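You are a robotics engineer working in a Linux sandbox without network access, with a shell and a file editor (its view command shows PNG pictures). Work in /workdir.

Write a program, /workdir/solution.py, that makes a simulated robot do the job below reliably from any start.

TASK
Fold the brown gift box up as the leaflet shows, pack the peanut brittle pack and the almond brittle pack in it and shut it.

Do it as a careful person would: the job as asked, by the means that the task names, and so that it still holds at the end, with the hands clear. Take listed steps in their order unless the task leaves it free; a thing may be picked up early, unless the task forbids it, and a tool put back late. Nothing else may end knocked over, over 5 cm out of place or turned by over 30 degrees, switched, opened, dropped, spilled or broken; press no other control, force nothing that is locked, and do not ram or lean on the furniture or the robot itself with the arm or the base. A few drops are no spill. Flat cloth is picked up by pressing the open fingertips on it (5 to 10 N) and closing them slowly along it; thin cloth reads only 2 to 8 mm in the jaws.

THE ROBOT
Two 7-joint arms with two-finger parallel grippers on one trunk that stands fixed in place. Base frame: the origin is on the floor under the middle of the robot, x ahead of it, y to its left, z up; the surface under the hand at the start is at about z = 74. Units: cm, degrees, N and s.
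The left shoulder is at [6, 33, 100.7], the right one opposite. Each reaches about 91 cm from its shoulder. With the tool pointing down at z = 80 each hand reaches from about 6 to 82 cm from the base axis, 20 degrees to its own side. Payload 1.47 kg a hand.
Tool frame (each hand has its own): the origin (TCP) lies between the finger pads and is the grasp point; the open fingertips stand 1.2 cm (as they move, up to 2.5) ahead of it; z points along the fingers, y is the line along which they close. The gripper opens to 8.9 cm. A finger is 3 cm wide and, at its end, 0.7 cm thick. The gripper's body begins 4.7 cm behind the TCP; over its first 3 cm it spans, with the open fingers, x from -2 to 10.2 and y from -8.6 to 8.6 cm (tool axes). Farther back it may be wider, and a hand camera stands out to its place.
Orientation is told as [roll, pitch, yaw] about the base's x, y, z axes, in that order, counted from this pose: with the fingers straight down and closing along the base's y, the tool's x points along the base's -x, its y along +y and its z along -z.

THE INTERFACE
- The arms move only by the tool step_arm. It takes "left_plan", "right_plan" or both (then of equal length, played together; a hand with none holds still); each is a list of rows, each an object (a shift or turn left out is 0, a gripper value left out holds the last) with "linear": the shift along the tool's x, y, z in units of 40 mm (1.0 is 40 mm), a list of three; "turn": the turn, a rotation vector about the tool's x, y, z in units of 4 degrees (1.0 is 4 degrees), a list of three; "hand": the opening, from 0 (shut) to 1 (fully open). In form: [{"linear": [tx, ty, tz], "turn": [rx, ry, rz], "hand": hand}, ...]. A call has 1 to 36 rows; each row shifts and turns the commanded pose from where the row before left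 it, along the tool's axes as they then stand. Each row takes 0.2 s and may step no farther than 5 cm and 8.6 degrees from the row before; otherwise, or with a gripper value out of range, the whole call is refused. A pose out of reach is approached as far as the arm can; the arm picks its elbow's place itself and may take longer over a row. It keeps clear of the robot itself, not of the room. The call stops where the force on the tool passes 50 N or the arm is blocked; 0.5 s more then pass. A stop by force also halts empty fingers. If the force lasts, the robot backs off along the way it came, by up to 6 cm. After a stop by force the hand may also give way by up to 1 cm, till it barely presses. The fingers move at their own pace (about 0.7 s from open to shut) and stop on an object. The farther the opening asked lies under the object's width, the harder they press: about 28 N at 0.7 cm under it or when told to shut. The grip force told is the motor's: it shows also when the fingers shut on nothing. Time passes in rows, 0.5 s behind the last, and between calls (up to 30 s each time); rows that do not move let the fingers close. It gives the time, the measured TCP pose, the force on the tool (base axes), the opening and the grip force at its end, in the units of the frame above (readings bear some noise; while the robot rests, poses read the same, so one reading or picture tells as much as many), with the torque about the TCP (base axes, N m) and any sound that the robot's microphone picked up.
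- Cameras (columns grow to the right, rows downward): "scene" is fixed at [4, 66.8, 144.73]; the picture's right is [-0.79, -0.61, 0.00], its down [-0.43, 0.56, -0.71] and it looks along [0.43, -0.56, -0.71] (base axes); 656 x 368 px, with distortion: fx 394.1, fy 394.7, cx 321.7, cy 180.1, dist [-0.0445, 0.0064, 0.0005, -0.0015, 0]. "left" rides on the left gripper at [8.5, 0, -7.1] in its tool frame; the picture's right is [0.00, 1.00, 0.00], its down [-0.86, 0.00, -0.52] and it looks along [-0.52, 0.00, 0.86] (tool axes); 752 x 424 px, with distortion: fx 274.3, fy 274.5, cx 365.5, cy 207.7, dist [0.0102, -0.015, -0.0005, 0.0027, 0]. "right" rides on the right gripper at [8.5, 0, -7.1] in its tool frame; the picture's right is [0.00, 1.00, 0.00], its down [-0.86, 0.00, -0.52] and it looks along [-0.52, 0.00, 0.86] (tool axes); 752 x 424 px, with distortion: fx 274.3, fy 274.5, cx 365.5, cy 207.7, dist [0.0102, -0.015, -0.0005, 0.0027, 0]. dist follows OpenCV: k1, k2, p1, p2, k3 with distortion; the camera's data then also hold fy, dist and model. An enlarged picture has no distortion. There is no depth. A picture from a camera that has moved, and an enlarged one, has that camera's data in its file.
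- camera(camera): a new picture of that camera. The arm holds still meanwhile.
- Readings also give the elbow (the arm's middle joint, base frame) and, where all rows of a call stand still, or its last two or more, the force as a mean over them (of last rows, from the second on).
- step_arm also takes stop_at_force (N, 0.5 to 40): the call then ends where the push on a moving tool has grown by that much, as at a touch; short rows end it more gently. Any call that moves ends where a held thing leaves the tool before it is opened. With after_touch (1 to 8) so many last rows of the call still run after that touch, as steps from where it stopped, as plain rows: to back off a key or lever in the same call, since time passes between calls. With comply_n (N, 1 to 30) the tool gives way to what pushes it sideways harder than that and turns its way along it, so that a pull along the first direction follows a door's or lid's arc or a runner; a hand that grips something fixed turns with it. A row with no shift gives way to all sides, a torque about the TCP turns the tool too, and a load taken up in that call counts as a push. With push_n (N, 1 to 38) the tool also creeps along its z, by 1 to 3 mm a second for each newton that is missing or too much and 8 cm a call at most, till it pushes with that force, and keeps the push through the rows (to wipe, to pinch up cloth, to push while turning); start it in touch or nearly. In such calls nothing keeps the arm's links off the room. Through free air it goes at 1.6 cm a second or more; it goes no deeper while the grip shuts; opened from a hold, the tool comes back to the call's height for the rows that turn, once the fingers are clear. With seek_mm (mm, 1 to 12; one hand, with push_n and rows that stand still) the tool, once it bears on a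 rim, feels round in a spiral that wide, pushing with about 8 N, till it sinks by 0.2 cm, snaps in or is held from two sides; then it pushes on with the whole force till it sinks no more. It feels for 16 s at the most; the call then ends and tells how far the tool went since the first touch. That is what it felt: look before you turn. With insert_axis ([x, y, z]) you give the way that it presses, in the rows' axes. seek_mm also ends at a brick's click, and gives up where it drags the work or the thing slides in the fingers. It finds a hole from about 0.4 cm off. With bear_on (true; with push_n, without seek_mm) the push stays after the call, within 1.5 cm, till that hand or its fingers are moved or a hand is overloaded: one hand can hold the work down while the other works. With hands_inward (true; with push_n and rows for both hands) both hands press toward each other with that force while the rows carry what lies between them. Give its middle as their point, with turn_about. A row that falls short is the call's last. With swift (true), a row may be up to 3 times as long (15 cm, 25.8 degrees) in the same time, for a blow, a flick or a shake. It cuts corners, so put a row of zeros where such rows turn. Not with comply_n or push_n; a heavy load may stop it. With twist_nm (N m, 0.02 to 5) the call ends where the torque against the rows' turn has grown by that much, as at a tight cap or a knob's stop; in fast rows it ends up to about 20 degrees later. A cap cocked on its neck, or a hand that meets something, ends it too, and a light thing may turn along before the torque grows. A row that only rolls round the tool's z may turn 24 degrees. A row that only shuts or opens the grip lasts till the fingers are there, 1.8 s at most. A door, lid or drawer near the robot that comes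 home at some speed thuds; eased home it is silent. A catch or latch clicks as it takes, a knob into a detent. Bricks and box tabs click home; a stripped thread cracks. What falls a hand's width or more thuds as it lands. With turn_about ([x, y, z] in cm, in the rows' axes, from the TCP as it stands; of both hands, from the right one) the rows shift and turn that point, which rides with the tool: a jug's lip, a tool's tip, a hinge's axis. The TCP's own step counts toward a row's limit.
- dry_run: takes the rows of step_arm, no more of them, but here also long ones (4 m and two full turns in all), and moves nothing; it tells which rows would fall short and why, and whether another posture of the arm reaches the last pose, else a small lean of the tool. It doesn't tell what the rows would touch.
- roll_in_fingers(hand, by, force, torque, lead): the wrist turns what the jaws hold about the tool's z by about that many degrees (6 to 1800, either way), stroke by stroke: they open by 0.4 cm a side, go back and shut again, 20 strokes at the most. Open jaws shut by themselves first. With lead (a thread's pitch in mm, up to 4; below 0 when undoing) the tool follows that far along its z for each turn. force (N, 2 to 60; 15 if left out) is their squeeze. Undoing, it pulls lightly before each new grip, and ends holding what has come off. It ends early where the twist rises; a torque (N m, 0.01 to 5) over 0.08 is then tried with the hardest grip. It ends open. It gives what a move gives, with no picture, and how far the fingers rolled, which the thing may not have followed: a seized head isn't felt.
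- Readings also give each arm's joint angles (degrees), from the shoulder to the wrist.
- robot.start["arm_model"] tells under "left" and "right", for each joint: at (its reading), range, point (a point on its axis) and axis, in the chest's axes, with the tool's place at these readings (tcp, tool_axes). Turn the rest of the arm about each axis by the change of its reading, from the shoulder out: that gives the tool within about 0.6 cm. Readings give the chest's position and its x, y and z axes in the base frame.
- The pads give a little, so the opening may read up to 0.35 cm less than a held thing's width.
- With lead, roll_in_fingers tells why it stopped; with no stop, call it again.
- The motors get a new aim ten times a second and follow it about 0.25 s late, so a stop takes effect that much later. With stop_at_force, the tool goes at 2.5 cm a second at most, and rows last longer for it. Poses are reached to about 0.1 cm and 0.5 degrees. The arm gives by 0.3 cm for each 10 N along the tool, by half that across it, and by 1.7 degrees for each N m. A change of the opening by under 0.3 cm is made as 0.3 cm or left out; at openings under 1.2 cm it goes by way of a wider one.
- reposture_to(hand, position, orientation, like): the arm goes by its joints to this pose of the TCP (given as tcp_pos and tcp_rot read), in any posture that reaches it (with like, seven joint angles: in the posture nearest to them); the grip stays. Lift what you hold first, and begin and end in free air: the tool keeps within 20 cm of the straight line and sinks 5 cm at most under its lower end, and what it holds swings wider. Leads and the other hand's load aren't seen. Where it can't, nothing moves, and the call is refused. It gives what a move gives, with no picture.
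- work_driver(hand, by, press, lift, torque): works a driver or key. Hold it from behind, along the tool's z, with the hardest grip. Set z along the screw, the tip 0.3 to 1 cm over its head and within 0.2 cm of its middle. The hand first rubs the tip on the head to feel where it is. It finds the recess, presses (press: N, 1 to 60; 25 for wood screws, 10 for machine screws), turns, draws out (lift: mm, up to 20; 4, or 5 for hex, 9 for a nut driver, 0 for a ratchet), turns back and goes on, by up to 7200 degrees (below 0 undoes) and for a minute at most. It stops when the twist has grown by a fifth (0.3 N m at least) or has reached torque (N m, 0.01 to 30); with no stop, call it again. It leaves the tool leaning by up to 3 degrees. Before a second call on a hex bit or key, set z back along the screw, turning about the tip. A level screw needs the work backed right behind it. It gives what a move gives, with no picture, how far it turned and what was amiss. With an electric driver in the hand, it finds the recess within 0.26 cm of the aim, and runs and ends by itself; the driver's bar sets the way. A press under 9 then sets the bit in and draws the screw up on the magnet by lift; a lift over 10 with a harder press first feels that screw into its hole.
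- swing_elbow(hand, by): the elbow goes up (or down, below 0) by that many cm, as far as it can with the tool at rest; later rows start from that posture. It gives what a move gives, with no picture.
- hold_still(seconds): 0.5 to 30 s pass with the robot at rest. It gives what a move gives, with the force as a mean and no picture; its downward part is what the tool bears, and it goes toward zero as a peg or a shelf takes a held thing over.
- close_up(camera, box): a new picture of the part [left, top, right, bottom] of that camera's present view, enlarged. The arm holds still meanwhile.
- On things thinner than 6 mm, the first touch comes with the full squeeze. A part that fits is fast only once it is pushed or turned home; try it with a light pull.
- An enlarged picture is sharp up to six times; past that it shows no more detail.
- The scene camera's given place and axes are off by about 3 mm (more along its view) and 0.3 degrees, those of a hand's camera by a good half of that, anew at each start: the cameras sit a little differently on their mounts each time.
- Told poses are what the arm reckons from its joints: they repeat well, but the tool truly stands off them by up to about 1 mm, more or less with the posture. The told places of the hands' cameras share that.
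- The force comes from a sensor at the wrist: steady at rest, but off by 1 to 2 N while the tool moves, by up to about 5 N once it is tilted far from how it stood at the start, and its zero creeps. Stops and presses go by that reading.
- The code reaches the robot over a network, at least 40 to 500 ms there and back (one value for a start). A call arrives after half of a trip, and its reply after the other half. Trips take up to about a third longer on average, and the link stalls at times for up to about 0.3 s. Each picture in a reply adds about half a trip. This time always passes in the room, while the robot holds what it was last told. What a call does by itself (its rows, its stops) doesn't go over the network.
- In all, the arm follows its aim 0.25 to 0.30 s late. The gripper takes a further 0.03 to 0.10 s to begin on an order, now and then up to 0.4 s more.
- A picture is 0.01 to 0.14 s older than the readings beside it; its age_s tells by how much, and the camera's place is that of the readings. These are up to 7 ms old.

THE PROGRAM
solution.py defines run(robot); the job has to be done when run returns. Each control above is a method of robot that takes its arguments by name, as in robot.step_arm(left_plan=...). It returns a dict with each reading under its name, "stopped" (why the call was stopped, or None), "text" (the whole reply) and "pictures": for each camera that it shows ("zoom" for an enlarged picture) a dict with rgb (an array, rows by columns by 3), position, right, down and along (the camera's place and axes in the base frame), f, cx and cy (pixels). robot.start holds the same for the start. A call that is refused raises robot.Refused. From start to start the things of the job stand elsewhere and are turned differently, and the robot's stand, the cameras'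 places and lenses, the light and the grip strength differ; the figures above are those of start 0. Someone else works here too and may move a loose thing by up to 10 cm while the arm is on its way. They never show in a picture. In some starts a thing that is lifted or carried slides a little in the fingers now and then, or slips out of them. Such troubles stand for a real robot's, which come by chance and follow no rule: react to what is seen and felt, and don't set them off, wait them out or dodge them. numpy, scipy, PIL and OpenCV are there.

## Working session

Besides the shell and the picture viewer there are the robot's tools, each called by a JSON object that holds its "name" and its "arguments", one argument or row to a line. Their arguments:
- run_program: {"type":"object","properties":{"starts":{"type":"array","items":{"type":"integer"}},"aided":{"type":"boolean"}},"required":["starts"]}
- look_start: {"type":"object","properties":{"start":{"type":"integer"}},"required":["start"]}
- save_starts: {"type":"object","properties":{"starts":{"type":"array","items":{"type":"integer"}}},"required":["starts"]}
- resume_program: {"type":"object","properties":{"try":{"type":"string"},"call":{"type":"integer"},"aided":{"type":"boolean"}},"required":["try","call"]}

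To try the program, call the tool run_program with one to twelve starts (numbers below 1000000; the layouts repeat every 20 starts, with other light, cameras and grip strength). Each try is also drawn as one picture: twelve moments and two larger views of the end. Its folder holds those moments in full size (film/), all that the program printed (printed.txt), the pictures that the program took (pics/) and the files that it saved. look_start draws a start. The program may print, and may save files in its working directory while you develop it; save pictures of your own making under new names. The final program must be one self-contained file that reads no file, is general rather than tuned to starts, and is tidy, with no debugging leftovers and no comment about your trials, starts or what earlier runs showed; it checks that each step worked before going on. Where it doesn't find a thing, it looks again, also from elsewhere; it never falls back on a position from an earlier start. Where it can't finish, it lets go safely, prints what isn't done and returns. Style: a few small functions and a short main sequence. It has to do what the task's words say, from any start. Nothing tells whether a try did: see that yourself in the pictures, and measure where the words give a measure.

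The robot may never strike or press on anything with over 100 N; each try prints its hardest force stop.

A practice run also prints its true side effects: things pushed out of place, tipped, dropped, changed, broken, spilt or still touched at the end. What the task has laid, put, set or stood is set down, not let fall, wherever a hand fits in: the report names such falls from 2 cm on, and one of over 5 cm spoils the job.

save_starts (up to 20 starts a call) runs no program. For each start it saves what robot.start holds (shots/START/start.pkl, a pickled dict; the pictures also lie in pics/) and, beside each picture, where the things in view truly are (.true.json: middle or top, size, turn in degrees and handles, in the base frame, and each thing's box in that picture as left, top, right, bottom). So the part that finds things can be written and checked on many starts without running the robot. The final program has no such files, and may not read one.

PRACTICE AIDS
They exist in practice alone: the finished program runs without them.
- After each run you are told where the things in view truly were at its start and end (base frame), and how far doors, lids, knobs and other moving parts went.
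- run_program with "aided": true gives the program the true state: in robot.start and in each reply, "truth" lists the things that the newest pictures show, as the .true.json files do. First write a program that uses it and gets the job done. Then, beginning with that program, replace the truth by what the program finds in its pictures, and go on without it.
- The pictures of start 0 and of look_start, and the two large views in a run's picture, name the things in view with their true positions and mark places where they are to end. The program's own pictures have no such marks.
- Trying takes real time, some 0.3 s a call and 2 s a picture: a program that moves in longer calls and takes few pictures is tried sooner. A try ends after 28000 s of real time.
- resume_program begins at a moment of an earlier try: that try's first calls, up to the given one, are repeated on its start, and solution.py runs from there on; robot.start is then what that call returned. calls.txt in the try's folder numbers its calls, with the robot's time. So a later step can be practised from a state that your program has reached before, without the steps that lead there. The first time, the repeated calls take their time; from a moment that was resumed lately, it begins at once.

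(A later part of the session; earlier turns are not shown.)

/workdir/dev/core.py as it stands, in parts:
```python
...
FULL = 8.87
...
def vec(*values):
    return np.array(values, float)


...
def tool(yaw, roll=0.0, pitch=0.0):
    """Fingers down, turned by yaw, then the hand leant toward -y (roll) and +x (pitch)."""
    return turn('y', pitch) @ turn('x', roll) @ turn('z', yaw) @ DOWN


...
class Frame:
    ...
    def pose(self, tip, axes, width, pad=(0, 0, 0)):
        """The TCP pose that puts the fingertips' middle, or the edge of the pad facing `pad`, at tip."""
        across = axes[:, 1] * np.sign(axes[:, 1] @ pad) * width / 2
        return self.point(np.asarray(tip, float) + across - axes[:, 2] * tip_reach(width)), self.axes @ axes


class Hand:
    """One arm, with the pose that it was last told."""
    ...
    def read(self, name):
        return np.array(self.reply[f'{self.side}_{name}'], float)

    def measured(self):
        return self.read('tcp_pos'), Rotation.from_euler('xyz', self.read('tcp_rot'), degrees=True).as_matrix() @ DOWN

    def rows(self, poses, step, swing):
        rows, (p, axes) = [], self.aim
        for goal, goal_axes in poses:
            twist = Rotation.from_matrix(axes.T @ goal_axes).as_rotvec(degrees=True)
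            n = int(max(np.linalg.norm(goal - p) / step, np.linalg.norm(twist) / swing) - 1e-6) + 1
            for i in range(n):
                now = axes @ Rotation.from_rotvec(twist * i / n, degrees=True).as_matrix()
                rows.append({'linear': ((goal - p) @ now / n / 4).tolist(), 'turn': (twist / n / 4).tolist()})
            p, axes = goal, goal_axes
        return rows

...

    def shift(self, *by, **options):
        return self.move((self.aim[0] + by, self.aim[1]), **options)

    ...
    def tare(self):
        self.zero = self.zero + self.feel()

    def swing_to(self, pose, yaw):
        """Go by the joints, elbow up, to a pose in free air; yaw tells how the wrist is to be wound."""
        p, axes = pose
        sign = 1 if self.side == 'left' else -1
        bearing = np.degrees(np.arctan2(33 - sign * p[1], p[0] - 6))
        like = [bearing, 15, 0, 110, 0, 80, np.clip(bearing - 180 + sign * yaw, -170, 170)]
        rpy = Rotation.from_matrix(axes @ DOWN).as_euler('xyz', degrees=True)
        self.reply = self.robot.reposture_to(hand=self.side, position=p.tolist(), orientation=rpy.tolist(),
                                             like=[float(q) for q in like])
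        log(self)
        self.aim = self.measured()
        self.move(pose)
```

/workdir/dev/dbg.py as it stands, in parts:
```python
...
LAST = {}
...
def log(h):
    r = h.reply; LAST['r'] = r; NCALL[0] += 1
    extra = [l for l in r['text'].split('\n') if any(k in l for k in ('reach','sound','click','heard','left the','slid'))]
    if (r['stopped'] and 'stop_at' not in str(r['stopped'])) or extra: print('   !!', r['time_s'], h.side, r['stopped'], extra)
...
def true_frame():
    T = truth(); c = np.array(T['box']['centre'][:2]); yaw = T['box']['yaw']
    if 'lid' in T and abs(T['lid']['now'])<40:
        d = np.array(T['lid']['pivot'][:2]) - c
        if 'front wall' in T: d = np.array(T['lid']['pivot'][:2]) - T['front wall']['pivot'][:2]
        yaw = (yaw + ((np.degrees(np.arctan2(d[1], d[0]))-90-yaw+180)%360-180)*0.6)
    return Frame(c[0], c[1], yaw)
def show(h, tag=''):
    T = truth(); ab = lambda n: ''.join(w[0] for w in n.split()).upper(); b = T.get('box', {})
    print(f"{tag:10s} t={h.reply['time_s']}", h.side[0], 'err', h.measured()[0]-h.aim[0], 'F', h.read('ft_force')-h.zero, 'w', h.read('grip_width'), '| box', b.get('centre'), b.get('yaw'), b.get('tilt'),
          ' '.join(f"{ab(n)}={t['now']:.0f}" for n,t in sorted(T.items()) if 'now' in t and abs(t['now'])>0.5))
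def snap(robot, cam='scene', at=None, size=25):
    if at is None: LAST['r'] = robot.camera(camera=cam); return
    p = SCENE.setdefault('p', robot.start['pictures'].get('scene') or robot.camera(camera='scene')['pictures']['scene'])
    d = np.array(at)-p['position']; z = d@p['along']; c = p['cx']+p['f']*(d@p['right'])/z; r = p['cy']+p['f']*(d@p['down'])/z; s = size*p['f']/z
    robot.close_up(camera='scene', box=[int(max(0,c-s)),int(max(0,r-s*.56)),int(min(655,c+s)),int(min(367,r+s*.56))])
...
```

{"name": "run_program", "arguments": {
  "starts": [4],
  "aided": true
}}

```text
start 4: the program ran to its end; ended at 61 s after 37 calls; force stops 0; side effects: none; picture: runs/011_start4/film.png
truly, at the start (base frame, cm): brown gift box middle [48.0, 19.1, 74.1], turned 3.0 degrees; peanut brittle pack middle [43.7, -24.6, 75.7], turned 22.0 degrees; brown gift box inside top [48.0, 19.2, 74.3], turned 3.0 degrees; almond brittle pack middle [52.4, -21.2, 75.7], turned 22.0 degrees; brittle board middle [48.1, -22.9, 74.4], turned 22.0 degrees; brown gift box left side middle [37.1, 18.5, 74.1], turned to 0.0 degrees (shut 90.0, open 0.0); brown gift box front wall middle [48.5, 9.2, 74.1], turned to -0.0 degrees (shut 90.0, open 0.0); brown gift box left front ear middle [37.6, 8.4, 74.1], turned to -0.0 degrees (shut 90.0, open 0.0); brown gift box wall top middle [48.6, 6.6, 74.1], turned to -0.0 degrees (shut 90.0, open 0.0); brown gift box back wall middle [47.5, 29.0, 74.1], turned to -0.0 degrees (shut 90.0, open 0.0); brown gift box left back ear middle [36.6, 28.4, 74.1], turned to 0.0 degrees (shut 90.0, open 0.0); brown gift box inner wall middle [48.8, 4.0, 74.1], turned to 0.0 degrees (shut 90.0, open 0.0); brown gift box right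 side middle [58.9, 19.6, 74.1], turned to 0.0 degrees (shut 90.0, open 0.0); brown gift box right front ear middle [59.4, 9.5, 74.1], turned to -0.0 degrees (shut 90.0, open 0.0); brown gift box right back ear middle [58.4, 29.5, 74.1], turned to 0.0 degrees (shut 90.0, open 0.0); brown gift box lid middle [47.0, 38.4, 74.1], turned to 0.0 degrees (shut 90.0, open 0.0)
truly, at the end (base frame, cm): brown gift box middle [52.1, 23.3, 74.2], turned 17.0 degrees; peanut brittle pack middle [43.7, -24.6, 75.7], turned 22.0 degrees; brown gift box inside top [52.0, 23.5, 74.3], turned 17.0 degrees; almond brittle pack middle [52.4, -21.2, 75.7], turned 22.0 degrees; brown gift box lid flap middle [43.6, 50.3, 74.2], turned to 0.0 degrees (shut 90.0, open 0.0); brown gift box lid middle [46.3, 41.7, 74.1], turned to -0.0 degrees (shut 90.0, open 0.0); brown gift box left lid wing middle [36.8, 39.0, 74.2], turned to 0.0 degrees (shut 90.0, open 0.0); brown gift box right lid wing middle [55.7, 45.0, 74.2], turned to 0.0 degrees (shut 90.0, open 0.0); brown gift box back wall middle [49.1, 32.8, 74.1], turned to 0.0 degrees (shut 90.0, open 0.0); brown gift box left back ear middle [38.7, 29.4, 74.2], turned to 0.0 degrees (shut 90.0, open 0.0); brown gift box right back ear middle [59.5, 36.0, 74.2], turned to 0.0 degrees (shut 90.0, open 0.0); brittle board middle [48.1, -22.9, 74.4], turned 22.0 degrees; brown gift box left side middle [41.7, 20.0, 74.2], turned to 0.0 degrees (shut 90.0, open 0.0); brown gift box right side middle [62.5, 26.6, 74.2], turned to 0.0 degrees (shut 90.0, open 0.0); brown gift box front wall middle [55.1, 13.8, 74.2], turned to -0.0 degrees (shut 90.0, open 0.0); brown gift box left front ear middle [44.8, 10.3, 74.2], turned to 0.0 degrees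 (shut 90.0, open 0.0)
truly, parts that move: brown gift box left side turns from 90 (shut) to 0 (open) degrees: 0 at the start, 0 to 0 on the way, 0 at the end; brown gift box front wall turns from 90 (shut) to 0 (open) degrees: -0 at the start, -0 to -0 on the way, -0 at the end; brown gift box left front ear turns from 90 (shut) to 0 (open) degrees: -0 at the start, -0 to -0 on the way, 0 at the end; brown gift box wall top turns from 90 (shut) to 0 (open) degrees: -0 at the start, -0 to -0 on the way, 0 at the end; brown gift box back wall turns from 90 (shut) to 0 (open) degrees: -0 at the start, -0 to -0 on the way, 0 at the end; brown gift box left back ear turns from 90 (shut) to 0 (open) degrees: 0 at the start, 0 to 0 on the way, 0 at the end; brown gift box inner wall turns from 90 (shut) to 0 (open) degrees: 0 at the start, 0 to 0 on the way, -0 at the end; brown gift box right side turns from 90 (shut) to 0 (open) degrees: 0 at the start, 0 to 0 on the way, 0 at the end
[48.  19.1 74. ] 2.934761757732349
open       t=8.0 l err [ 0.14 -0.07  0.35] F [-1.3  1.3  5.9] w 8.07 | box [48.0, 19.1, 74.1] 3.0 0 
 dragged   t=10.2 l err [ 0.1  -0.1   0.35] F [-2.7  0.   6.7] w 8.13 | box [51.9, 19.1, 74.1] 5.0 0 
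   want [53.  19.1 74. ] 2.9 T [-0.01  0.17 -0.03]
shut       t=14.9 l err [ 0.14 -0.02  0.36] F [-2.3  0.9  6.3] w 0.0 | box [52.0, 19.1, 74.1] 5.0 0 
 dragged   t=17.1 l err [ 0.15 -0.14  0.36] F [ 0.7 -2.2  5.2] w 0.0 | box [52.1, 23.0, 74.1] 5.0 0 
   want [51.9 24.1 74. ] 5.0 T [-0.02  0.05  0.  ]
open rot   t=22.0 l err [ 0.1  -0.01  0.35] F [-1.8  1.1  6.4] w 8.07 | box [52.1, 23.0, 74.1] 5.0 0 
 dragged   t=24.2 l err [ 0.13 -0.11  0.35] F [ 0.  -1.3  5.5] w 8.07 | box [52.2, 23.2, 74.1] 5.0 0 
   want [52.1 23.  74. ] -15.0 T [-0.01  0.11  0.13]
wing rot   t=31.9 l err [-0.01 -0.    0.33] F [-2.4 -1.2  6.6] w 7.07 | box [52.2, 23.3, 74.2] 5.0 0 
 dragged   t=34.1 l err [0.04 0.01 0.36] F [-0.8 -0.6  4.9] w 7.05 | box [52.1, 23.3, 74.2] 5.0 0 
   want [45.6  27.29 74.  ] -15.2 T [-0.01  0.04  0.1 ]
wing arc   t=39.4 l err [-0.04  0.07  0.34] F [-2.1 -0.3  6.3] w 7.07 | box [52.1, 23.3, 74.2] 5.0 0 
 dragged   t=41.7 l err [ 0.11 -0.04  0.36] F [ 1.6 -1.   7.1] w 7.13 | box [52.0, 23.4, 74.2] 15.0 0 
   want [53.78 23.75 74.  ] 25.0 T [-0.04  0.08 -0.12]
ear rot    t=48.3 l err [ 0.05 -0.03  0.35] F [-2.5  0.3  6.4] w 4.0 | box [52.0, 23.4, 74.2] 15.0 0 
 dragged   t=50.5 l err [ 0.15 -0.15  0.4 ] F [ 0.8 -1.1  4.9] w 4.0 | box [52.1, 23.5, 74.2] 15.0 0 
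   want [55.16 27.48 74.  ] -4.9 T [-0.1   0.04  0.04]
tuck arc   t=58.4 l err [-0.03 -0.05  0.36] F [-3.  -1.2  9.6] w 7.16 | box [52.1, 23.5, 74.2] 15.0 0 
   !! 59.9 left stopped in row 3 (left hand): the held thing left the tool; the commanded pose is now the measured one ['stopped in row 3 (left hand): the held thing left the tool; the commanded pose is now the measured one']
 dragged   t=59.9 l err [0. 0. 0.] F [0.7 0.3 1.5] w 6.99 | box [52.1, 23.3, 74.2] 17.0 0 
   want [52.1 23.5 74. ] 35.0 T [-0.04  0.07 -0.01]
```

```bash
cd /workdir; python3 - <<'E'
s=open('dev/core.py').read()
a=s.index("    def rows(self"); b=s.index("    def shift(self")
s=s[:a]+'''    def route(self, poses, step, swing):
        """The poses, filled in so that each is one row from the one before."""
        route, (p, axes) = [], self.aim
        for goal, goal_axes in poses:
            twist = Rotation.from_matrix(axes.T @ goal_axes).as_rotvec()
            n = int(max(np.linalg.norm(goal - p) / step, np.degrees(np.linalg.norm(twist)) / swing) - 1e-6) + 1
            route += [(p + (goal - p) * i / n, axes @ Rotation.from_rotvec(twist * i / n).as_matrix())
                      for i in range(1, n + 1)]
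            p, axes = goal, goal_axes
        return route

    def move(self, *poses, step=3.5, swing=7.0, width=None, settle=0, carrying=False, **options):
        """Go through the poses; tell whether the last was reached. Losing a touched thing stops only a carry."""
        route = self.route(poses, step, swing)
        route += [route[-1] if route else self.aim] * settle
        while route:
            part = route[:36]
            rows = [{'linear': ((q - p) @ axes / 4).tolist(),
                     'turn': (Rotation.from_matrix(axes.T @ after).as_rotvec(degrees=True) / 4).tolist()}
                    for (p, axes), (q, after) in zip([self.aim] + part, part)]
            if width is not None:
                rows = [dict(row, hand=min(width / FULL, 1.0)) for row in rows]
            self.reply = self.robot.step_arm(**{self.side + '_plan': rows}, **options)
            log(self)
            why = self.reply['stopped'] or ''
            if not why and 'out of reach' not in self.reply['text']:
                self.aim, route = part[-1], route[36:]
                continue
            self.aim = self.measured()
            if carrying or 'left the tool' not in why:
                return False
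            route = self.route(route[max(int(re.search(r'row (\\d+)', why)[1]) - 2, 0):], step, swing)
        return True

'''+s[b:]
s="import re\n\n"+s
open('dev/core.py','w').write(s)
E
cat > dev/fold.py <<'E'

CARD = 0.3


def pin(hand, box, at, axes, width, depth=0.8):
    """Press the fingertips on the box floor."""
    low = abs(axes[2, 0]) * 1.5 + abs(axes[2, 1]) * (width / 2 + 0.5)
    hand.move(box.pose((*at, 7), axes, width), width=width)
    hand.move(box.pose((*at, CARD + low + 0.7), axes, width))
    hand.tare()
    hand.move(box.pose((*at, CARD + low - depth), axes, width), step=0.4)


def side_poses(box, sign, points, width=4.4, v=2.5):
    axes = tool(270, 0, 8 * sign)
    return [box.pose((sign * (8.6 + out), v, up), axes, width, (-sign, 0, 0)) for out, up in points]


def arc(radius, angles, lift=0.0):
    return [(r * np.cos(a), r * np.sin(a) + lift) for r, a in np.broadcast(radius, np.radians(angles))]
E
cat > dev/e1.py <<'E'
def run(robot):
    L, R = Hand(robot,'left'), Hand(robot,'right'); LAST['r']=robot.start
    box = true_frame(); print(box.origin, box.yaw)
    L.swing_to(box.pose((8,8,20),tool(270),FULL), 270)
    R.swing_to(box.pose((0,-18,20),tool(90,25),FULL), -270)
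    snap(robot,'left')
    pin(R, box, (0,-3), tool(90,25), 6.0); show(R,'pin')
    box = true_frame()
    for sg in (1,-1):
        P = lambda *pts: side_poses(box, sg, pts)
        L.move(*P((5.4,8),(5.4,0.8)), width=4.4); L.tare()
        L.move(*P((5.4,0.0)), step=.4); show(L,'down')
        L.move(*P((3.9,0.0), *arc(3.9,[4,9,15,22,30,37]),(4.6,2.6)), step=.5); show(L,'flick')
        L.move(*P((5.2,0.3),(4.4,0.2), *arc([4.0,3.85,3.7,3.5,3.3,3.1,3.1],[4,10,18,29,45,60,82],0.15)), step=.7); show(L,'under')
        for a in (90,100,110):
            L.move(*P(*arc(3.1,[a-3],0.15)), step=.5, settle=3); show(L,f'at {a}')
            L.move(*P((1.6,3.2)), step=.7, settle=2); show(L,f'  back')
        snap(robot,'left')
        L.move(*P((2,8)),*side_poses(box,sg,[(0,9)],v=9),*side_poses(box,-sg,[(0,9)],v=9))
    snap(robot, at=box.origin)
E
cat dev/core.py dev/dbg.py dev/fold.py dev/e1.py > solution.py
```

```text
(no output)
```

{"name": "run_program", "arguments": {
  "starts": [4],
  "aided": true
}}

```text
start 4: the program ran to its end; ended at 67 s after 36 calls; force stops 0; side effects: gift box is still touched; picture: runs/012_start4/film.png
truly, at the start (base frame, cm): brown gift box middle [48.0, 19.1, 74.1], turned 3.0 degrees; peanut brittle pack middle [43.7, -24.6, 75.7], turned 22.0 degrees; brown gift box inside top [48.0, 19.2, 74.3], turned 3.0 degrees; almond brittle pack middle [52.4, -21.2, 75.7], turned 22.0 degrees; brittle board middle [48.1, -22.9, 74.4], turned 22.0 degrees; brown gift box left side middle [37.1, 18.5, 74.1], turned to 0.0 degrees (shut 90.0, open 0.0); brown gift box front wall middle [48.5, 9.2, 74.1], turned to -0.0 degrees (shut 90.0, open 0.0); brown gift box left front ear middle [37.6, 8.4, 74.1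], turned to -0.0 degrees (shut 90.0, open 0.0); brown gift box wall top middle [48.6, 6.6, 74.1], turned to -0.0 degrees (shut 90.0, open 0.0); brown gift box back wall middle [47.5, 29.0, 74.1], turned to -0.0 degrees (shut 90.0, open 0.0); brown gift box left back ear middle [36.6, 28.4, 74.1], turned to 0.0 degrees (shut 90.0, open 0.0); brown gift box inner wall middle [48.8, 4.0, 74.1], turned to 0.0 degrees (shut 90.0, open 0.0); brown gift box right side middle [58.9, 19.6, 74.1], turned to 0.0 degrees (shut 90.0, open 0.0); brown gift box right front ear middle [59.4, 9.5, 74.1], turned to -0.0 degrees (shut 90.0, open 0.0); brown gift box right back ear middle [58.4, 29.5, 74.1], turned to 0.0 degrees (shut 90.0, open 0.0); brown gift box lid middle [47.0, 38.4, 74.1], turned to 0.0 degrees (shut 90.0, open 0.0)
truly, at the end (base frame, cm): brown gift box middle [48.4, 19.2, 74.1], turned 3.0 degrees; peanut brittle pack middle [43.7, -24.6, 75.7], turned 22.0 degrees; brown gift box inside top [48.4, 19.4, 74.3], turned 3.0 degrees; almond brittle pack middle [52.4, -21.2, 75.7], turned 22.0 degrees; brown gift box front wall middle [48.9, 9.3, 74.2], turned to 0.0 degrees (shut 90.0, open 0.0); brown gift box wall top middle [49.0, 6.7, 74.2], turned to -0.0 degrees (shut 90.0, open 0.0); brown gift box inner wall middle [49.1, 4.2, 74.2], turned to -0.0 degrees (shut 90.0, open 0.0); brown gift box left side middle [37.5, 18.8, 74.2], turned to 0.8 degrees (shut 90.0, open 0.0); brown gift box right side middle [59.3, 19.7, 74.2], turned to 0.7 degrees (shut 90.0, open 0.0); brown gift box right back ear middle [58.8, 29.6, 74.2], turned to 0.0 degrees (shut 90.0, open 0.0); brown gift box left front ear middle [38.0, 8.6, 74.2], turned to 0.0 degrees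 (shut 90.0, open 0.0); brown gift box right front ear middle [59.8, 9.6, 74.2], turned to 0.0 degrees (shut 90.0, open 0.0); brown gift box back wall middle [48.0, 29.2, 74.2], turned to 0.0 degrees (shut 90.0, open 0.0); brown gift box right lid wing middle [57.4, 39.3, 74.2], turned to 0.0 degrees (shut 90.0, open 0.0); brown gift box lid middle [47.5, 38.6, 74.2], turned to -0.0 degrees (shut 90.0, open 0.0); brown gift box left back ear middle [37.1, 28.6, 74.2], turned to 0.0 degrees (shut 90.0, open 0.0)
truly, parts that move: brown gift box left side turns from 90 (shut) to 0 (open) degrees: 0 at the start, 0 to 0.8 on the way, 0.8 at the end; brown gift box front wall turns from 90 (shut) to 0 (open) degrees: -0 at the start, -0 to -0 on the way, 0 at the end; brown gift box left front ear turns from 90 (shut) to 0 (open) degrees: -0 at the start, -0 to -0 on the way, 0 at the end; brown gift box wall top turns from 90 (shut) to 0 (open) degrees: -0 at the start, -0 to -0 on the way, -0 at the end; brown gift box back wall turns from 90 (shut) to 0 (open) degrees: -0 at the start, -0 to -0 on the way, 0 at the end; brown gift box left back ear turns from 90 (shut) to 0 (open) degrees: 0 at the start, 0 to 0 on the way, 0 at the end; brown gift box inner wall turns from 90 (shut) to 0 (open) degrees: 0 at the start, 0 to 0 on the way, -0 at the end; brown gift box right side turns from 90 (shut) to 0 (open) degrees: 0 at the start, 0 to 0.7 on the way, 0.7 at the end
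[48.  19.1 74. ] 2.934761757732349
pin        t=18.3 r err [0.12 0.03 0.72] F [-2.8 -3.9 12.1] w 6.13 | box [48.1, 19.1, 74.1] 3.0 0 
down       t=22.6 l err [ 0.   -0.06  0.06] F [-0.5  0.5  1.8] w 4.43 | box [48.1, 19.1, 74.1] 3.0 0 
flick      t=25.9 l err [-0.05 -0.04 -0.02] F [-0.1  0.  -0.4] w 4.43 | box [47.9, 19.2, 74.1] 4.0 0 
under      t=29.9 l err [-0.03 -0.06 -0.06] F [0.2 0.2 0. ] w 4.43 | box [47.9, 19.2, 74.1] 4.0 0 RS=1
at 90      t=31.3 l err [-0.04 -0.05 -0.07] F [-0.1  0.1 -0.1] w 4.43 | box [47.9, 19.2, 74.1] 4.0 0 RS=1
  back     t=32.9 l err [-0.01 -0.05 -0.07] F [-0.1  0.  -0.2] w 4.43 | box [47.9, 19.2, 74.1] 4.0 0 RS=1
at 100     t=34.9 l err [-0.01 -0.02 -0.06] F [0.1 0.1 0.1] w 4.43 | box [47.9, 19.2, 74.1] 4.0 0 RS=1
  back     t=36.5 l err [-0.04 -0.05 -0.02] F [-0.2 -0.1 -0.1] w 4.43 | box [47.9, 19.2, 74.1] 4.0 0 RS=1
at 110     t=38.9 l err [-0.04  0.   -0.06] F [ 0.2  0.  -0.1] w 4.43 | box [47.9, 19.2, 74.1] 4.0 0 RS=1
  back     t=40.6 l err [ 0.01 -0.04 -0.09] F [-0.1  0.  -0.3] w 4.43 | box [47.9, 19.2, 74.1] 4.0 0 RS=1
down       t=46.8 l err [ 0.02 -0.09  0.07] F [-1.4  2.8  7. ] w 4.48 | box [47.9, 19.2, 74.1] 4.0 0 RS=1
flick      t=50.2 l err [ 0.   -0.09 -0.12] F [ 0.2 -0.1 -0.1] w 4.43 | box [48.4, 19.2, 74.1] 3.0 0 LS=1 RS=1
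under      t=54.2 l err [ 0.01 -0.01 -0.16] F [ 0.   0.  -0.2] w 4.43 | box [48.4, 19.2, 74.1] 3.0 0 LS=1 RS=1
at 90      t=55.6 l err [ 0.07 -0.02 -0.16] F [0. 0. 0.] w 4.43 | box [48.4, 19.2, 74.1] 3.0 0 LS=1 RS=1
  back     t=57.2 l err [-0.02 -0.03 -0.14] F [ 0.   0.  -0.3] w 4.43 | box [48.4, 19.2, 74.1] 3.0 0 LS=1 RS=1
at 100     t=59.2 l err [-0.03 -0.02 -0.16] F [-0.1 -0.1 -0.2] w 4.43 | box [48.4, 19.2, 74.1] 3.0 0 LS=1 RS=1
  back     t=60.8 l err [ 0.04 -0.05 -0.16] F [ 0.3 -0.1 -0.1] w 4.43 | box [48.4, 19.2, 74.1] 3.0 0 LS=1 RS=1
at 110     t=63.1 l err [-0.03 -0.05 -0.12] F [ 0.   0.  -0.1] w 4.43 | box [48.4, 19.2, 74.1] 3.0 0 LS=1 RS=1
  back     t=64.9 l err [ 0.01 -0.01 -0.18] F [ 0.4  0.1 -0.3] w 4.43 | box [48.4, 19.2, 74.1] 3.0 0 LS=1 RS=1
```

```bash
cd /workdir; head -8 runs/012_start4/calls.txt; python3 - <<'E'
s=open('dev/core.py').read()
s=s.replace('''    def swing_to(''','''    def press(self, way, force, most):
        """Go on along way, by at most that far, until the tool pushes with about this force."""
        gone = 0.0
        for _ in range(6):
            missing = force + self.read('ft_force') @ way - self.zero @ way
            step = min(missing / 28 + 0.05, most - gone)
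            if missing < 0.12 * force or step < 0.02:
                break
            self.shift(*(way * step), step=0.3, settle=1)
            gone += step
        return -(self.read('ft_force') - self.zero) @ way

    def swing_to(''')
open('dev/core.py','w').write(s)
s=open('dev/fold.py').read()
s=s.replace("depth=0.8","force=32").replace("""    hand.move(box.pose((*at, CARD + low - depth), axes, width), step=0.4)
""","""    hand.move(box.pose((*at, CARD + low - 0.3), axes, width), step=0.4)
    hand.press(vec(0, 0, -1), force, 2.2)
""")
open('dev/fold.py','w').write(s)
E
cat > dev/e1.py <<'E'
def run(robot):
    L, R = Hand(robot,'left'), Hand(robot,'right'); LAST['r']=robot.start
    box = true_frame(); print(box.origin, box.yaw)
    pin(R, box, (0,-3), tool(90,25), 6.0); show(R,'pin')
    box = true_frame()
    for sg in (1,-1):
        P = lambda *pts: side_poses(box, sg, pts)
        L.move(*P((5.2,8),(5.2,0.8)), width=4.4); L.tare()
        L.move(*P((5.2,0.15)), step=.4); show(L,'down')
        L.press(vec(0,0,-1),2,0.4); show(L,'touch')
        z = L.aim[0][2]-P((5.2,0))[0][0][2]; print('z',z)
        for r in (4.4,4.1,3.9,3.7):
            L.move(*P((r,z)), step=.3); show(L,f'r {r}')
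        L.move(*P(*arc(3.7,[4,9,15,22,30],z)), step=.5); show(L,'flick')
        L.move(*P((4.8,2.2),(5.2,0.3)), step=.7); show(L,'off')
        L.move(*P((4.4,0.2), *arc([4.0,3.85,3.7,3.5,3.3,3.1,3.1],[4,10,18,29,45,60,82],0.15)), step=.7); show(L,'under')
        for a in (90,100,110):
            L.move(*P(*arc(3.1,[a-3],0.15)), step=.5, settle=3); show(L,f'at {a}')
            L.move(*P((1.6,3.2)), step=.7, settle=2); show(L,f'  back')
        snap(robot,'left')
        L.move(*P((2,8)),*side_poses(box,sg,[(0,9)],v=9),*side_poses(box,-sg,[(0,9)],v=9))
    snap(robot, at=box.origin)
E
cat dev/core.py dev/dbg.py dev/fold.py dev/e1.py > solution.py
```

```text
1 5.7 s reposture_to
2 6.5 s step_arm
3 11.9 s reposture_to
4 12.7 s step_arm
5 12.8 s camera
6 14.7 s step_arm
7 15.7 s step_arm
8 16.9 s step_arm
```

{"name": "resume_program", "arguments": {
  "try": "runs/012_start4",
  "call": 5,
  "aided": true
}}

```text
start 4: the program ran to its end; ended at 81 s after 48 calls; force stops 0; side effects: gift box is still touched; picture: runs/013_start4/film.png
truly, at the start (base frame, cm): brown gift box middle [48.0, 19.1, 74.1], turned 3.0 degrees; peanut brittle pack middle [43.7, -24.6, 75.7], turned 22.0 degrees; brown gift box inside top [48.0, 19.2, 74.3], turned 3.0 degrees; almond brittle pack middle [52.4, -21.2, 75.7], turned 22.0 degrees; brittle board middle [48.1, -22.9, 74.4], turned 22.0 degrees; brown gift box left side middle [37.1, 18.5, 74.1], turned to 0.0 degrees (shut 90.0, open 0.0); brown gift box front wall middle [48.5, 9.2, 74.1], turned to -0.0 degrees (shut 90.0, open 0.0); brown gift box left front ear middle [37.6, 8.4, 74.1], turned to -0.0 degrees (shut 90.0, open 0.0); brown gift box wall top middle [48.6, 6.6, 74.1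], turned to -0.0 degrees (shut 90.0, open 0.0); brown gift box back wall middle [47.5, 29.0, 74.1], turned to -0.0 degrees (shut 90.0, open 0.0); brown gift box left back ear middle [36.6, 28.4, 74.1], turned to 0.0 degrees (shut 90.0, open 0.0); brown gift box inner wall middle [48.8, 4.0, 74.1], turned to 0.0 degrees (shut 90.0, open 0.0); brown gift box right side middle [58.9, 19.6, 74.1], turned to 0.0 degrees (shut 90.0, open 0.0); brown gift box right front ear middle [59.4, 9.5, 74.1], turned to -0.0 degrees (shut 90.0, open 0.0); brown gift box right back ear middle [58.4, 29.5, 74.1], turned to 0.0 degrees (shut 90.0, open 0.0); brown gift box lid middle [47.0, 38.4, 74.1], turned to 0.0 degrees (shut 90.0, open 0.0)
truly, at the end (base frame, cm): brown gift box middle [48.6, 19.4, 74.1], turned 2.0 degrees; peanut brittle pack middle [43.7, -24.6, 75.7], turned 22.0 degrees; brown gift box inside top [48.6, 19.6, 74.3], turned 2.0 degrees; almond brittle pack middle [52.4, -21.2, 75.7], turned 22.0 degrees; brown gift box front wall middle [49.0, 9.5, 74.2], turned to 0.1 degrees (shut 90.0, open 0.0); brown gift box wall top middle [49.1, 6.9, 74.2], turned to -0.0 degrees (shut 90.0, open 0.0); brown gift box right back ear middle [58.1, 29.7, 75.9], turned to 0.0 degrees (shut 90.0, open 0.0); brown gift box right side middle [58.6, 19.8, 75.9], turned to 52.5 degrees (shut 90.0, open 0.0); brown gift box inner wall middle [49.2, 4.4, 74.2], turned to -0.0 degrees (shut 90.0, open 0.0); brown gift box left side middle [37.7, 18.9, 74.1], turned to 0.0 degrees (shut 90.0, open 0.0); brown gift box right front ear middle [59.0, 9.7, 75.9], turned to 0.0 degrees (shut 90.0, open 0.0); brown gift box left front ear middle [38.1, 8.8, 74.2], turned to 0.0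 degrees (shut 90.0, open 0.0); brown gift box back wall middle [48.1, 29.3, 74.2], turned to 0.0 degrees (shut 90.0, open 0.0); brown gift box right lid wing middle [57.6, 39.4, 74.2], turned to 0.0 degrees (shut 90.0, open 0.0); brown gift box lid middle [47.7, 38.7, 74.2], turned to -0.0 degrees (shut 90.0, open 0.0); brown gift box left back ear middle [37.2, 28.8, 74.2], turned to 0.0 degrees (shut 90.0, open 0.0)
truly, parts that move: brown gift box left side turns from 90 (shut) to 0 (open) degrees: 0 at the start, 0 to 0.2 on the way, 0 at the end; brown gift box front wall turns from 90 (shut) to 0 (open) degrees: -0 at the start, -0 to 0.1 on the way, 0.1 at the end; brown gift box left front ear turns from 90 (shut) to 0 (open) degrees: -0 at the start, -0 to -0 on the way, 0 at the end; brown gift box wall top turns from 90 (shut) to 0 (open) degrees: -0 at the start, -0 to -0 on the way, -0 at the end; brown gift box back wall turns from 90 (shut) to 0 (open) degrees: -0 at the start, -0 to -0 on the way, 0 at the end; brown gift box left back ear turns from 90 (shut) to 0 (open) degrees: 0 at the start, 0 to 0 on the way, 0 at the end; brown gift box inner wall turns from 90 (shut) to 0 (open) degrees: 0 at the start, 0 to 0 on the way, -0 at the end; brown gift box right side turns from 90 (shut) to 0 (open) degrees: 0 at the start, 0 to 103.3 on the way, 52.5 at the end
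  1.4 -0.1] w 4.59 | box [48.1, 19.3, 74.1] 3.0 0 RS=25
off        t=36.1 l err [ 0.02  0.   -0.06] F [-0.1  0.1  0.2] w 4.4 | box [48.1, 19.3, 74.1] 3.0 0 RS=7
under      t=39.3 l err [0.29 0.01 0.09] F [3.8 0.3 0.9] w 4.48 | box [48.1, 19.3, 74.1] 3.0 0 RS=80
at 90      t=40.7 l err [0.31 0.02 0.12] F [4.2 0.5 0.4] w 4.48 | box [48.1, 19.3, 74.1] 3.0 0 RS=83
  back     t=42.3 l err [ 0.06  0.05 -0.1 ] F [ 1.   0.  -0.8] w 4.4 | box [48.1, 19.3, 74.1] 3.0 0 RS=68
at 100     t=44.2 l err [0.33 0.02 0.14] F [4.  0.7 1.3] w 4.48 | box [48.1, 19.3, 74.1] 3.0 0 RS=92
  back     t=45.8 l err [ 0.05 -0.02 -0.07] F [ 0.7  0.  -0.5] w 4.4 | box [48.1, 19.3, 74.1] 3.0 0 RS=68
at 110     t=48.2 l err [0.22 0.02 0.02] F [4.4 0.  0. ] w 4.48 | box [48.1, 19.3, 74.1] 3.0 0 RS=103
  back     t=50.0 l err [ 0.04  0.01 -0.01] F [ 0.5  0.1 -0.5] w 4.4 | box [48.1, 19.3, 74.1] 3.0 0 RS=68
down       t=56.4 l err [ 0.12 -0.03 -0.07] F [-0.1 -0.8  1.3] w 4.4 | box [48.1, 19.3, 74.1] 3.0 0 RS=53
touch      t=57.4 l err [ 0.11 -0.03  0.  ] F [0.3 1.  2.7] w 4.4 | box [48.1, 19.3, 74.1] 3.0 0 RS=53
z 0.07499999999998863
r 4.4      t=58.6 l err [-0.05 -0.04 -0.01] F [-3.2 -0.8  5. ] w 4.43 | box [48.1, 19.3, 74.1] 3.0 0 RS=53
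r 4.1      t=59.3 l err [-0.27 -0.03 -0.04] F [-7.9  0.3  8.5] w 4.56 | box [48.1, 19.3, 74.1] 3.0 0 RS=53
r 3.9      t=60.1 l err [-0.42 -0.04 -0.06] F [-10.3  -0.1  11.2] w 4.59 | box [48.1, 19.3, 74.1] 3.0 0 RS=53
r 3.7      t=60.9 l err [-0.57 -0.06 -0.1 ] F [-13.1   1.1  14.1] w 4.67 | box [48.1, 19.3, 74.1] 3.0 0 RS=53
flick      t=62.7 l err [ 0.07 -0.02 -0.12] F [-0.2  0.1  0. ] w 4.4 | box [48.5, 19.4, 74.1] 2.0 0 RS=52
off        t=64.6 l err [ 0.04 -0.02 -0.14] F [ 0.  -0.2  0. ] w 4.4 | box [48.5, 19.4, 74.1] 2.0 0 RS=52
under      t=67.8 l err [ 0.    0.02 -0.22] F [-0.3  0.  -0.2] w 4.4 | box [48.5, 19.4, 74.1] 2.0 0 RS=52
at 90      t=69.2 l err [ 0.04 -0.   -0.19] F [-0.3  0.1 -0.1] w 4.4 | box [48.5, 19.4, 74.1] 2.0 0 RS=52
  back     t=70.8 l err [ 0.07 -0.02 -0.15] F [-0.1 -0.2 -0.1] w 4.4 | box [48.5, 19.4, 74.1] 2.0 0 RS=52
at 100     t=72.8 l err [ 0.01  0.01 -0.15] F [-0.3 -0.3 -0.1] w 4.4 | box [48.5, 19.4, 74.1] 2.0 0 RS=52
  back     t=74.3 l err [ 0.05  0.   -0.2 ] F [-0.1 -0.3  0. ] w 4.4 | box [48.5, 19.4, 74.1] 2.0 0 RS=52
at 110     t=76.7 l err [ 0.09 -0.04 -0.12] F [-0.1  0.   0.1] w 4.4 | box [48.6, 19.4, 74.1] 2.0 0 RS=52
  back     t=78.5 l err [ 0.04  0.01 -0.2 ] F [0.  0.  0.1] w 4.4 | box [48.6, 19.4, 74.1] 2.0 0 RS=52
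```

```bash
cd /workdir; head -12 runs/013_start4/printed.txt; cat runs/013_start4/calls.txt | tr '\n' ';'; ls runs/013_start4/pics; python3 -c "
import cv2,glob,numpy as np
f=sorted(glob.glob('runs/013_start4/pics/*.png'))[-3:]+['runs/013_start4/film/08_'+glob.glob('runs/013_start4/film/08_*')[0].split('08_')[1]]
I=[cv2.resize(cv2.imread(x),(752,424)) for x in f]
a=np.vstack([np.hstack(I[:2]),np.hstack(I[2:4])])
cv2.imwrite('dev/a.jpg',(255*(a/255.)**0.75).astype(np.uint8))
"
```

```text
[48.  19.1 74. ] 2.934761757732349
pin        t=22.0 r err [0.35 0.07 2.06] F [-7.2 -8.2 29.6] w 6.37 | box [48.1, 19.2, 74.1] 3.0 0 
down       t=26.3 l err [-0.06 -0.05  0.05] F [-0.2 -0.1  0.2] w 4.4 | box [48.1, 19.2, 74.1] 3.0 0 
touch      t=29.0 l err [ 0.06 -0.07  0.08] F [-0.6  0.   2.6] w 4.4 | box [48.1, 19.2, 74.1] 3.0 0 
z -0.07857142857143629
r 4.4      t=30.2 l err [0.16 0.02 0.11] F [1.7 0.2 2.9] w 4.43 | box [48.1, 19.2, 74.1] 3.0 0 
r 4.1      t=31.0 l err [0.35 0.07 0.12] F [ 6.7 -0.2  0.4] w 4.51 | box [48.1, 19.2, 74.1] 3.0 0 
r 3.9      t=31.8 l err [0.46 0.09 0.15] F [ 9.3  0.3 -0.2] w 4.56 | box [48.1, 19.2, 74.1] 3.0 0 RS=1
r 3.7      t=32.5 l err [0.6  0.15 0.26] F [11.1  0.7 -0.2] w 4.59 | box [48.1, 19.2, 74.1] 3.0 0 RS=2
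flick      t=34.3 l err [0.59 0.22 0.15] F [10.2  1.4 -0.1] w 4.59 | box [48.1, 19.3, 74.1] 3.0 0 RS=25
off        t=36.1 l err [ 0.02  0.   -0.06] F [-0.1  0.1  0.2] w 4.4 | box [48.1, 19.3, 74.1] 3.0 0 RS=7
under      t=39.3 l err [0.29 0.01 0.09] F [3.8 0.3 0.9] w 4.48 | box [48.1, 19.3, 74.1] 3.0 0 RS=80
1 5.7 s reposture_to;2 6.5 s step_arm;3 11.9 s reposture_to;4 12.7 s step_arm;5 12.8 s camera;6 14.7 s step_arm;7 15.9 s step_arm;8 17.0 s step_arm;9 18.2 s step_arm;10 19.8 s step_arm;11 21.0 s step_arm;12 22.0 s step_arm;13 24.1 s step_arm;14 25.3 s step_arm;15 26.3 s step_arm;16 27.2 s step_arm;17 29.0 s step_arm;18 30.2 s step_arm;19 31.0 s step_arm;20 31.8 s step_arm;21 32.5 s step_arm;22 34.3 s step_arm;23 36.1 s step_arm;24 39.3 s step_arm;25 40.7 s step_arm;26 42.3 s step_arm;27 44.2 s step_arm;28 45.8 s step_arm;29 48.2 s step_arm;30 50.0 s step_arm;31 50.1 s camera;32 52.3 s step_arm;33 54.2 s step_arm;34 55.4 s step_arm;35 56.4 s step_arm;36 57.4 s step_arm;37 58.6 s step_arm;38 59.3 s step_arm;39 60.1 s step_arm;40 60.9 s step_arm;41 62.7 s step_arm;42 64.6 s step_arm;43 67.8 s step_arm;44 69.2 s step_arm;45 70.8 s step_arm;46 72.8 s step_arm;47 74.3 s step_arm;48 76.7 s step_arm;49 78.5 s step_arm;50 78.6 s camera;51 80.9 s step_arm;52 80.9 s camera;53 81.0 s close_up;007_left.json
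007_left.png
039_left.json
039_left.png
063_left.json
063_left.png
065_scene.json
065_scene.png
066_zoom.json
066_zoom.png
```

View /workdir/dev/a.jpg

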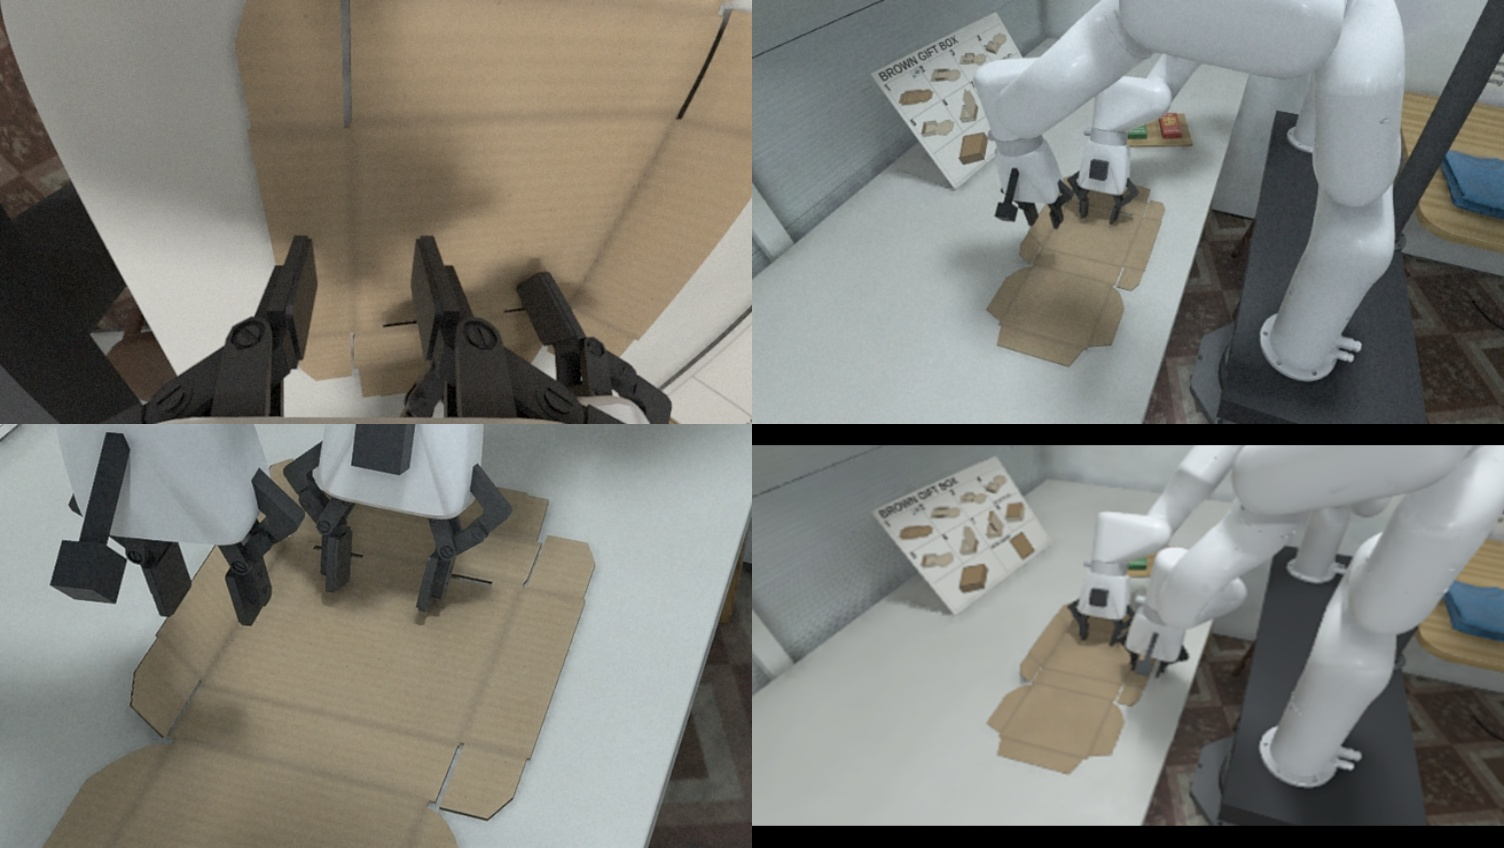

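```bash
cd /workdir; cat > dev/e1.py <<'E'
def run(robot):
    L, R = Hand(robot,'left'), Hand(robot,'right'); LAST['r']=robot.start
    box = true_frame(); print(box.origin, box.yaw)
    R.shift(0,0,3) ; R.move(width=0, settle=2); R.aim=R.measured()
    pin(R, box, (-2,-3), tool(90,25), 0.0, 20); show(R,'pin')
    sg=1
    P = lambda *pts: side_poses(box, sg, pts)
    L.move(*P((1.6,3.2)))
    def fold(a, wait=0):
        angs = np.linspace(70,a,7)
        L.move(*P(*arc(3.1,angs-5,0.2)), step=.8, settle=2)
        if wait: robot.hold_still(seconds=wait)
        show(L,f'at {a} {wait}')
        L.move(*P(*arc(3.3,angs[::-1]-10,0.2),(2.6,3.2)), step=1.5, settle=2); show(L,'  back')
    fold(110,8)
    fold(135); fold(135); fold(160); fold(180)
    for i in range(3):
        L.reply=robot.hold_still(seconds=5); log(L); show(L,'wait')
    fold(180,10)
    fold(180)
    for i in range(2):
        L.reply=robot.hold_still(seconds=15); log(L); show(L,'wait')
E
cat dev/core.py dev/dbg.py dev/fold.py dev/e1.py > solution.py
```

```text
(no output)
```

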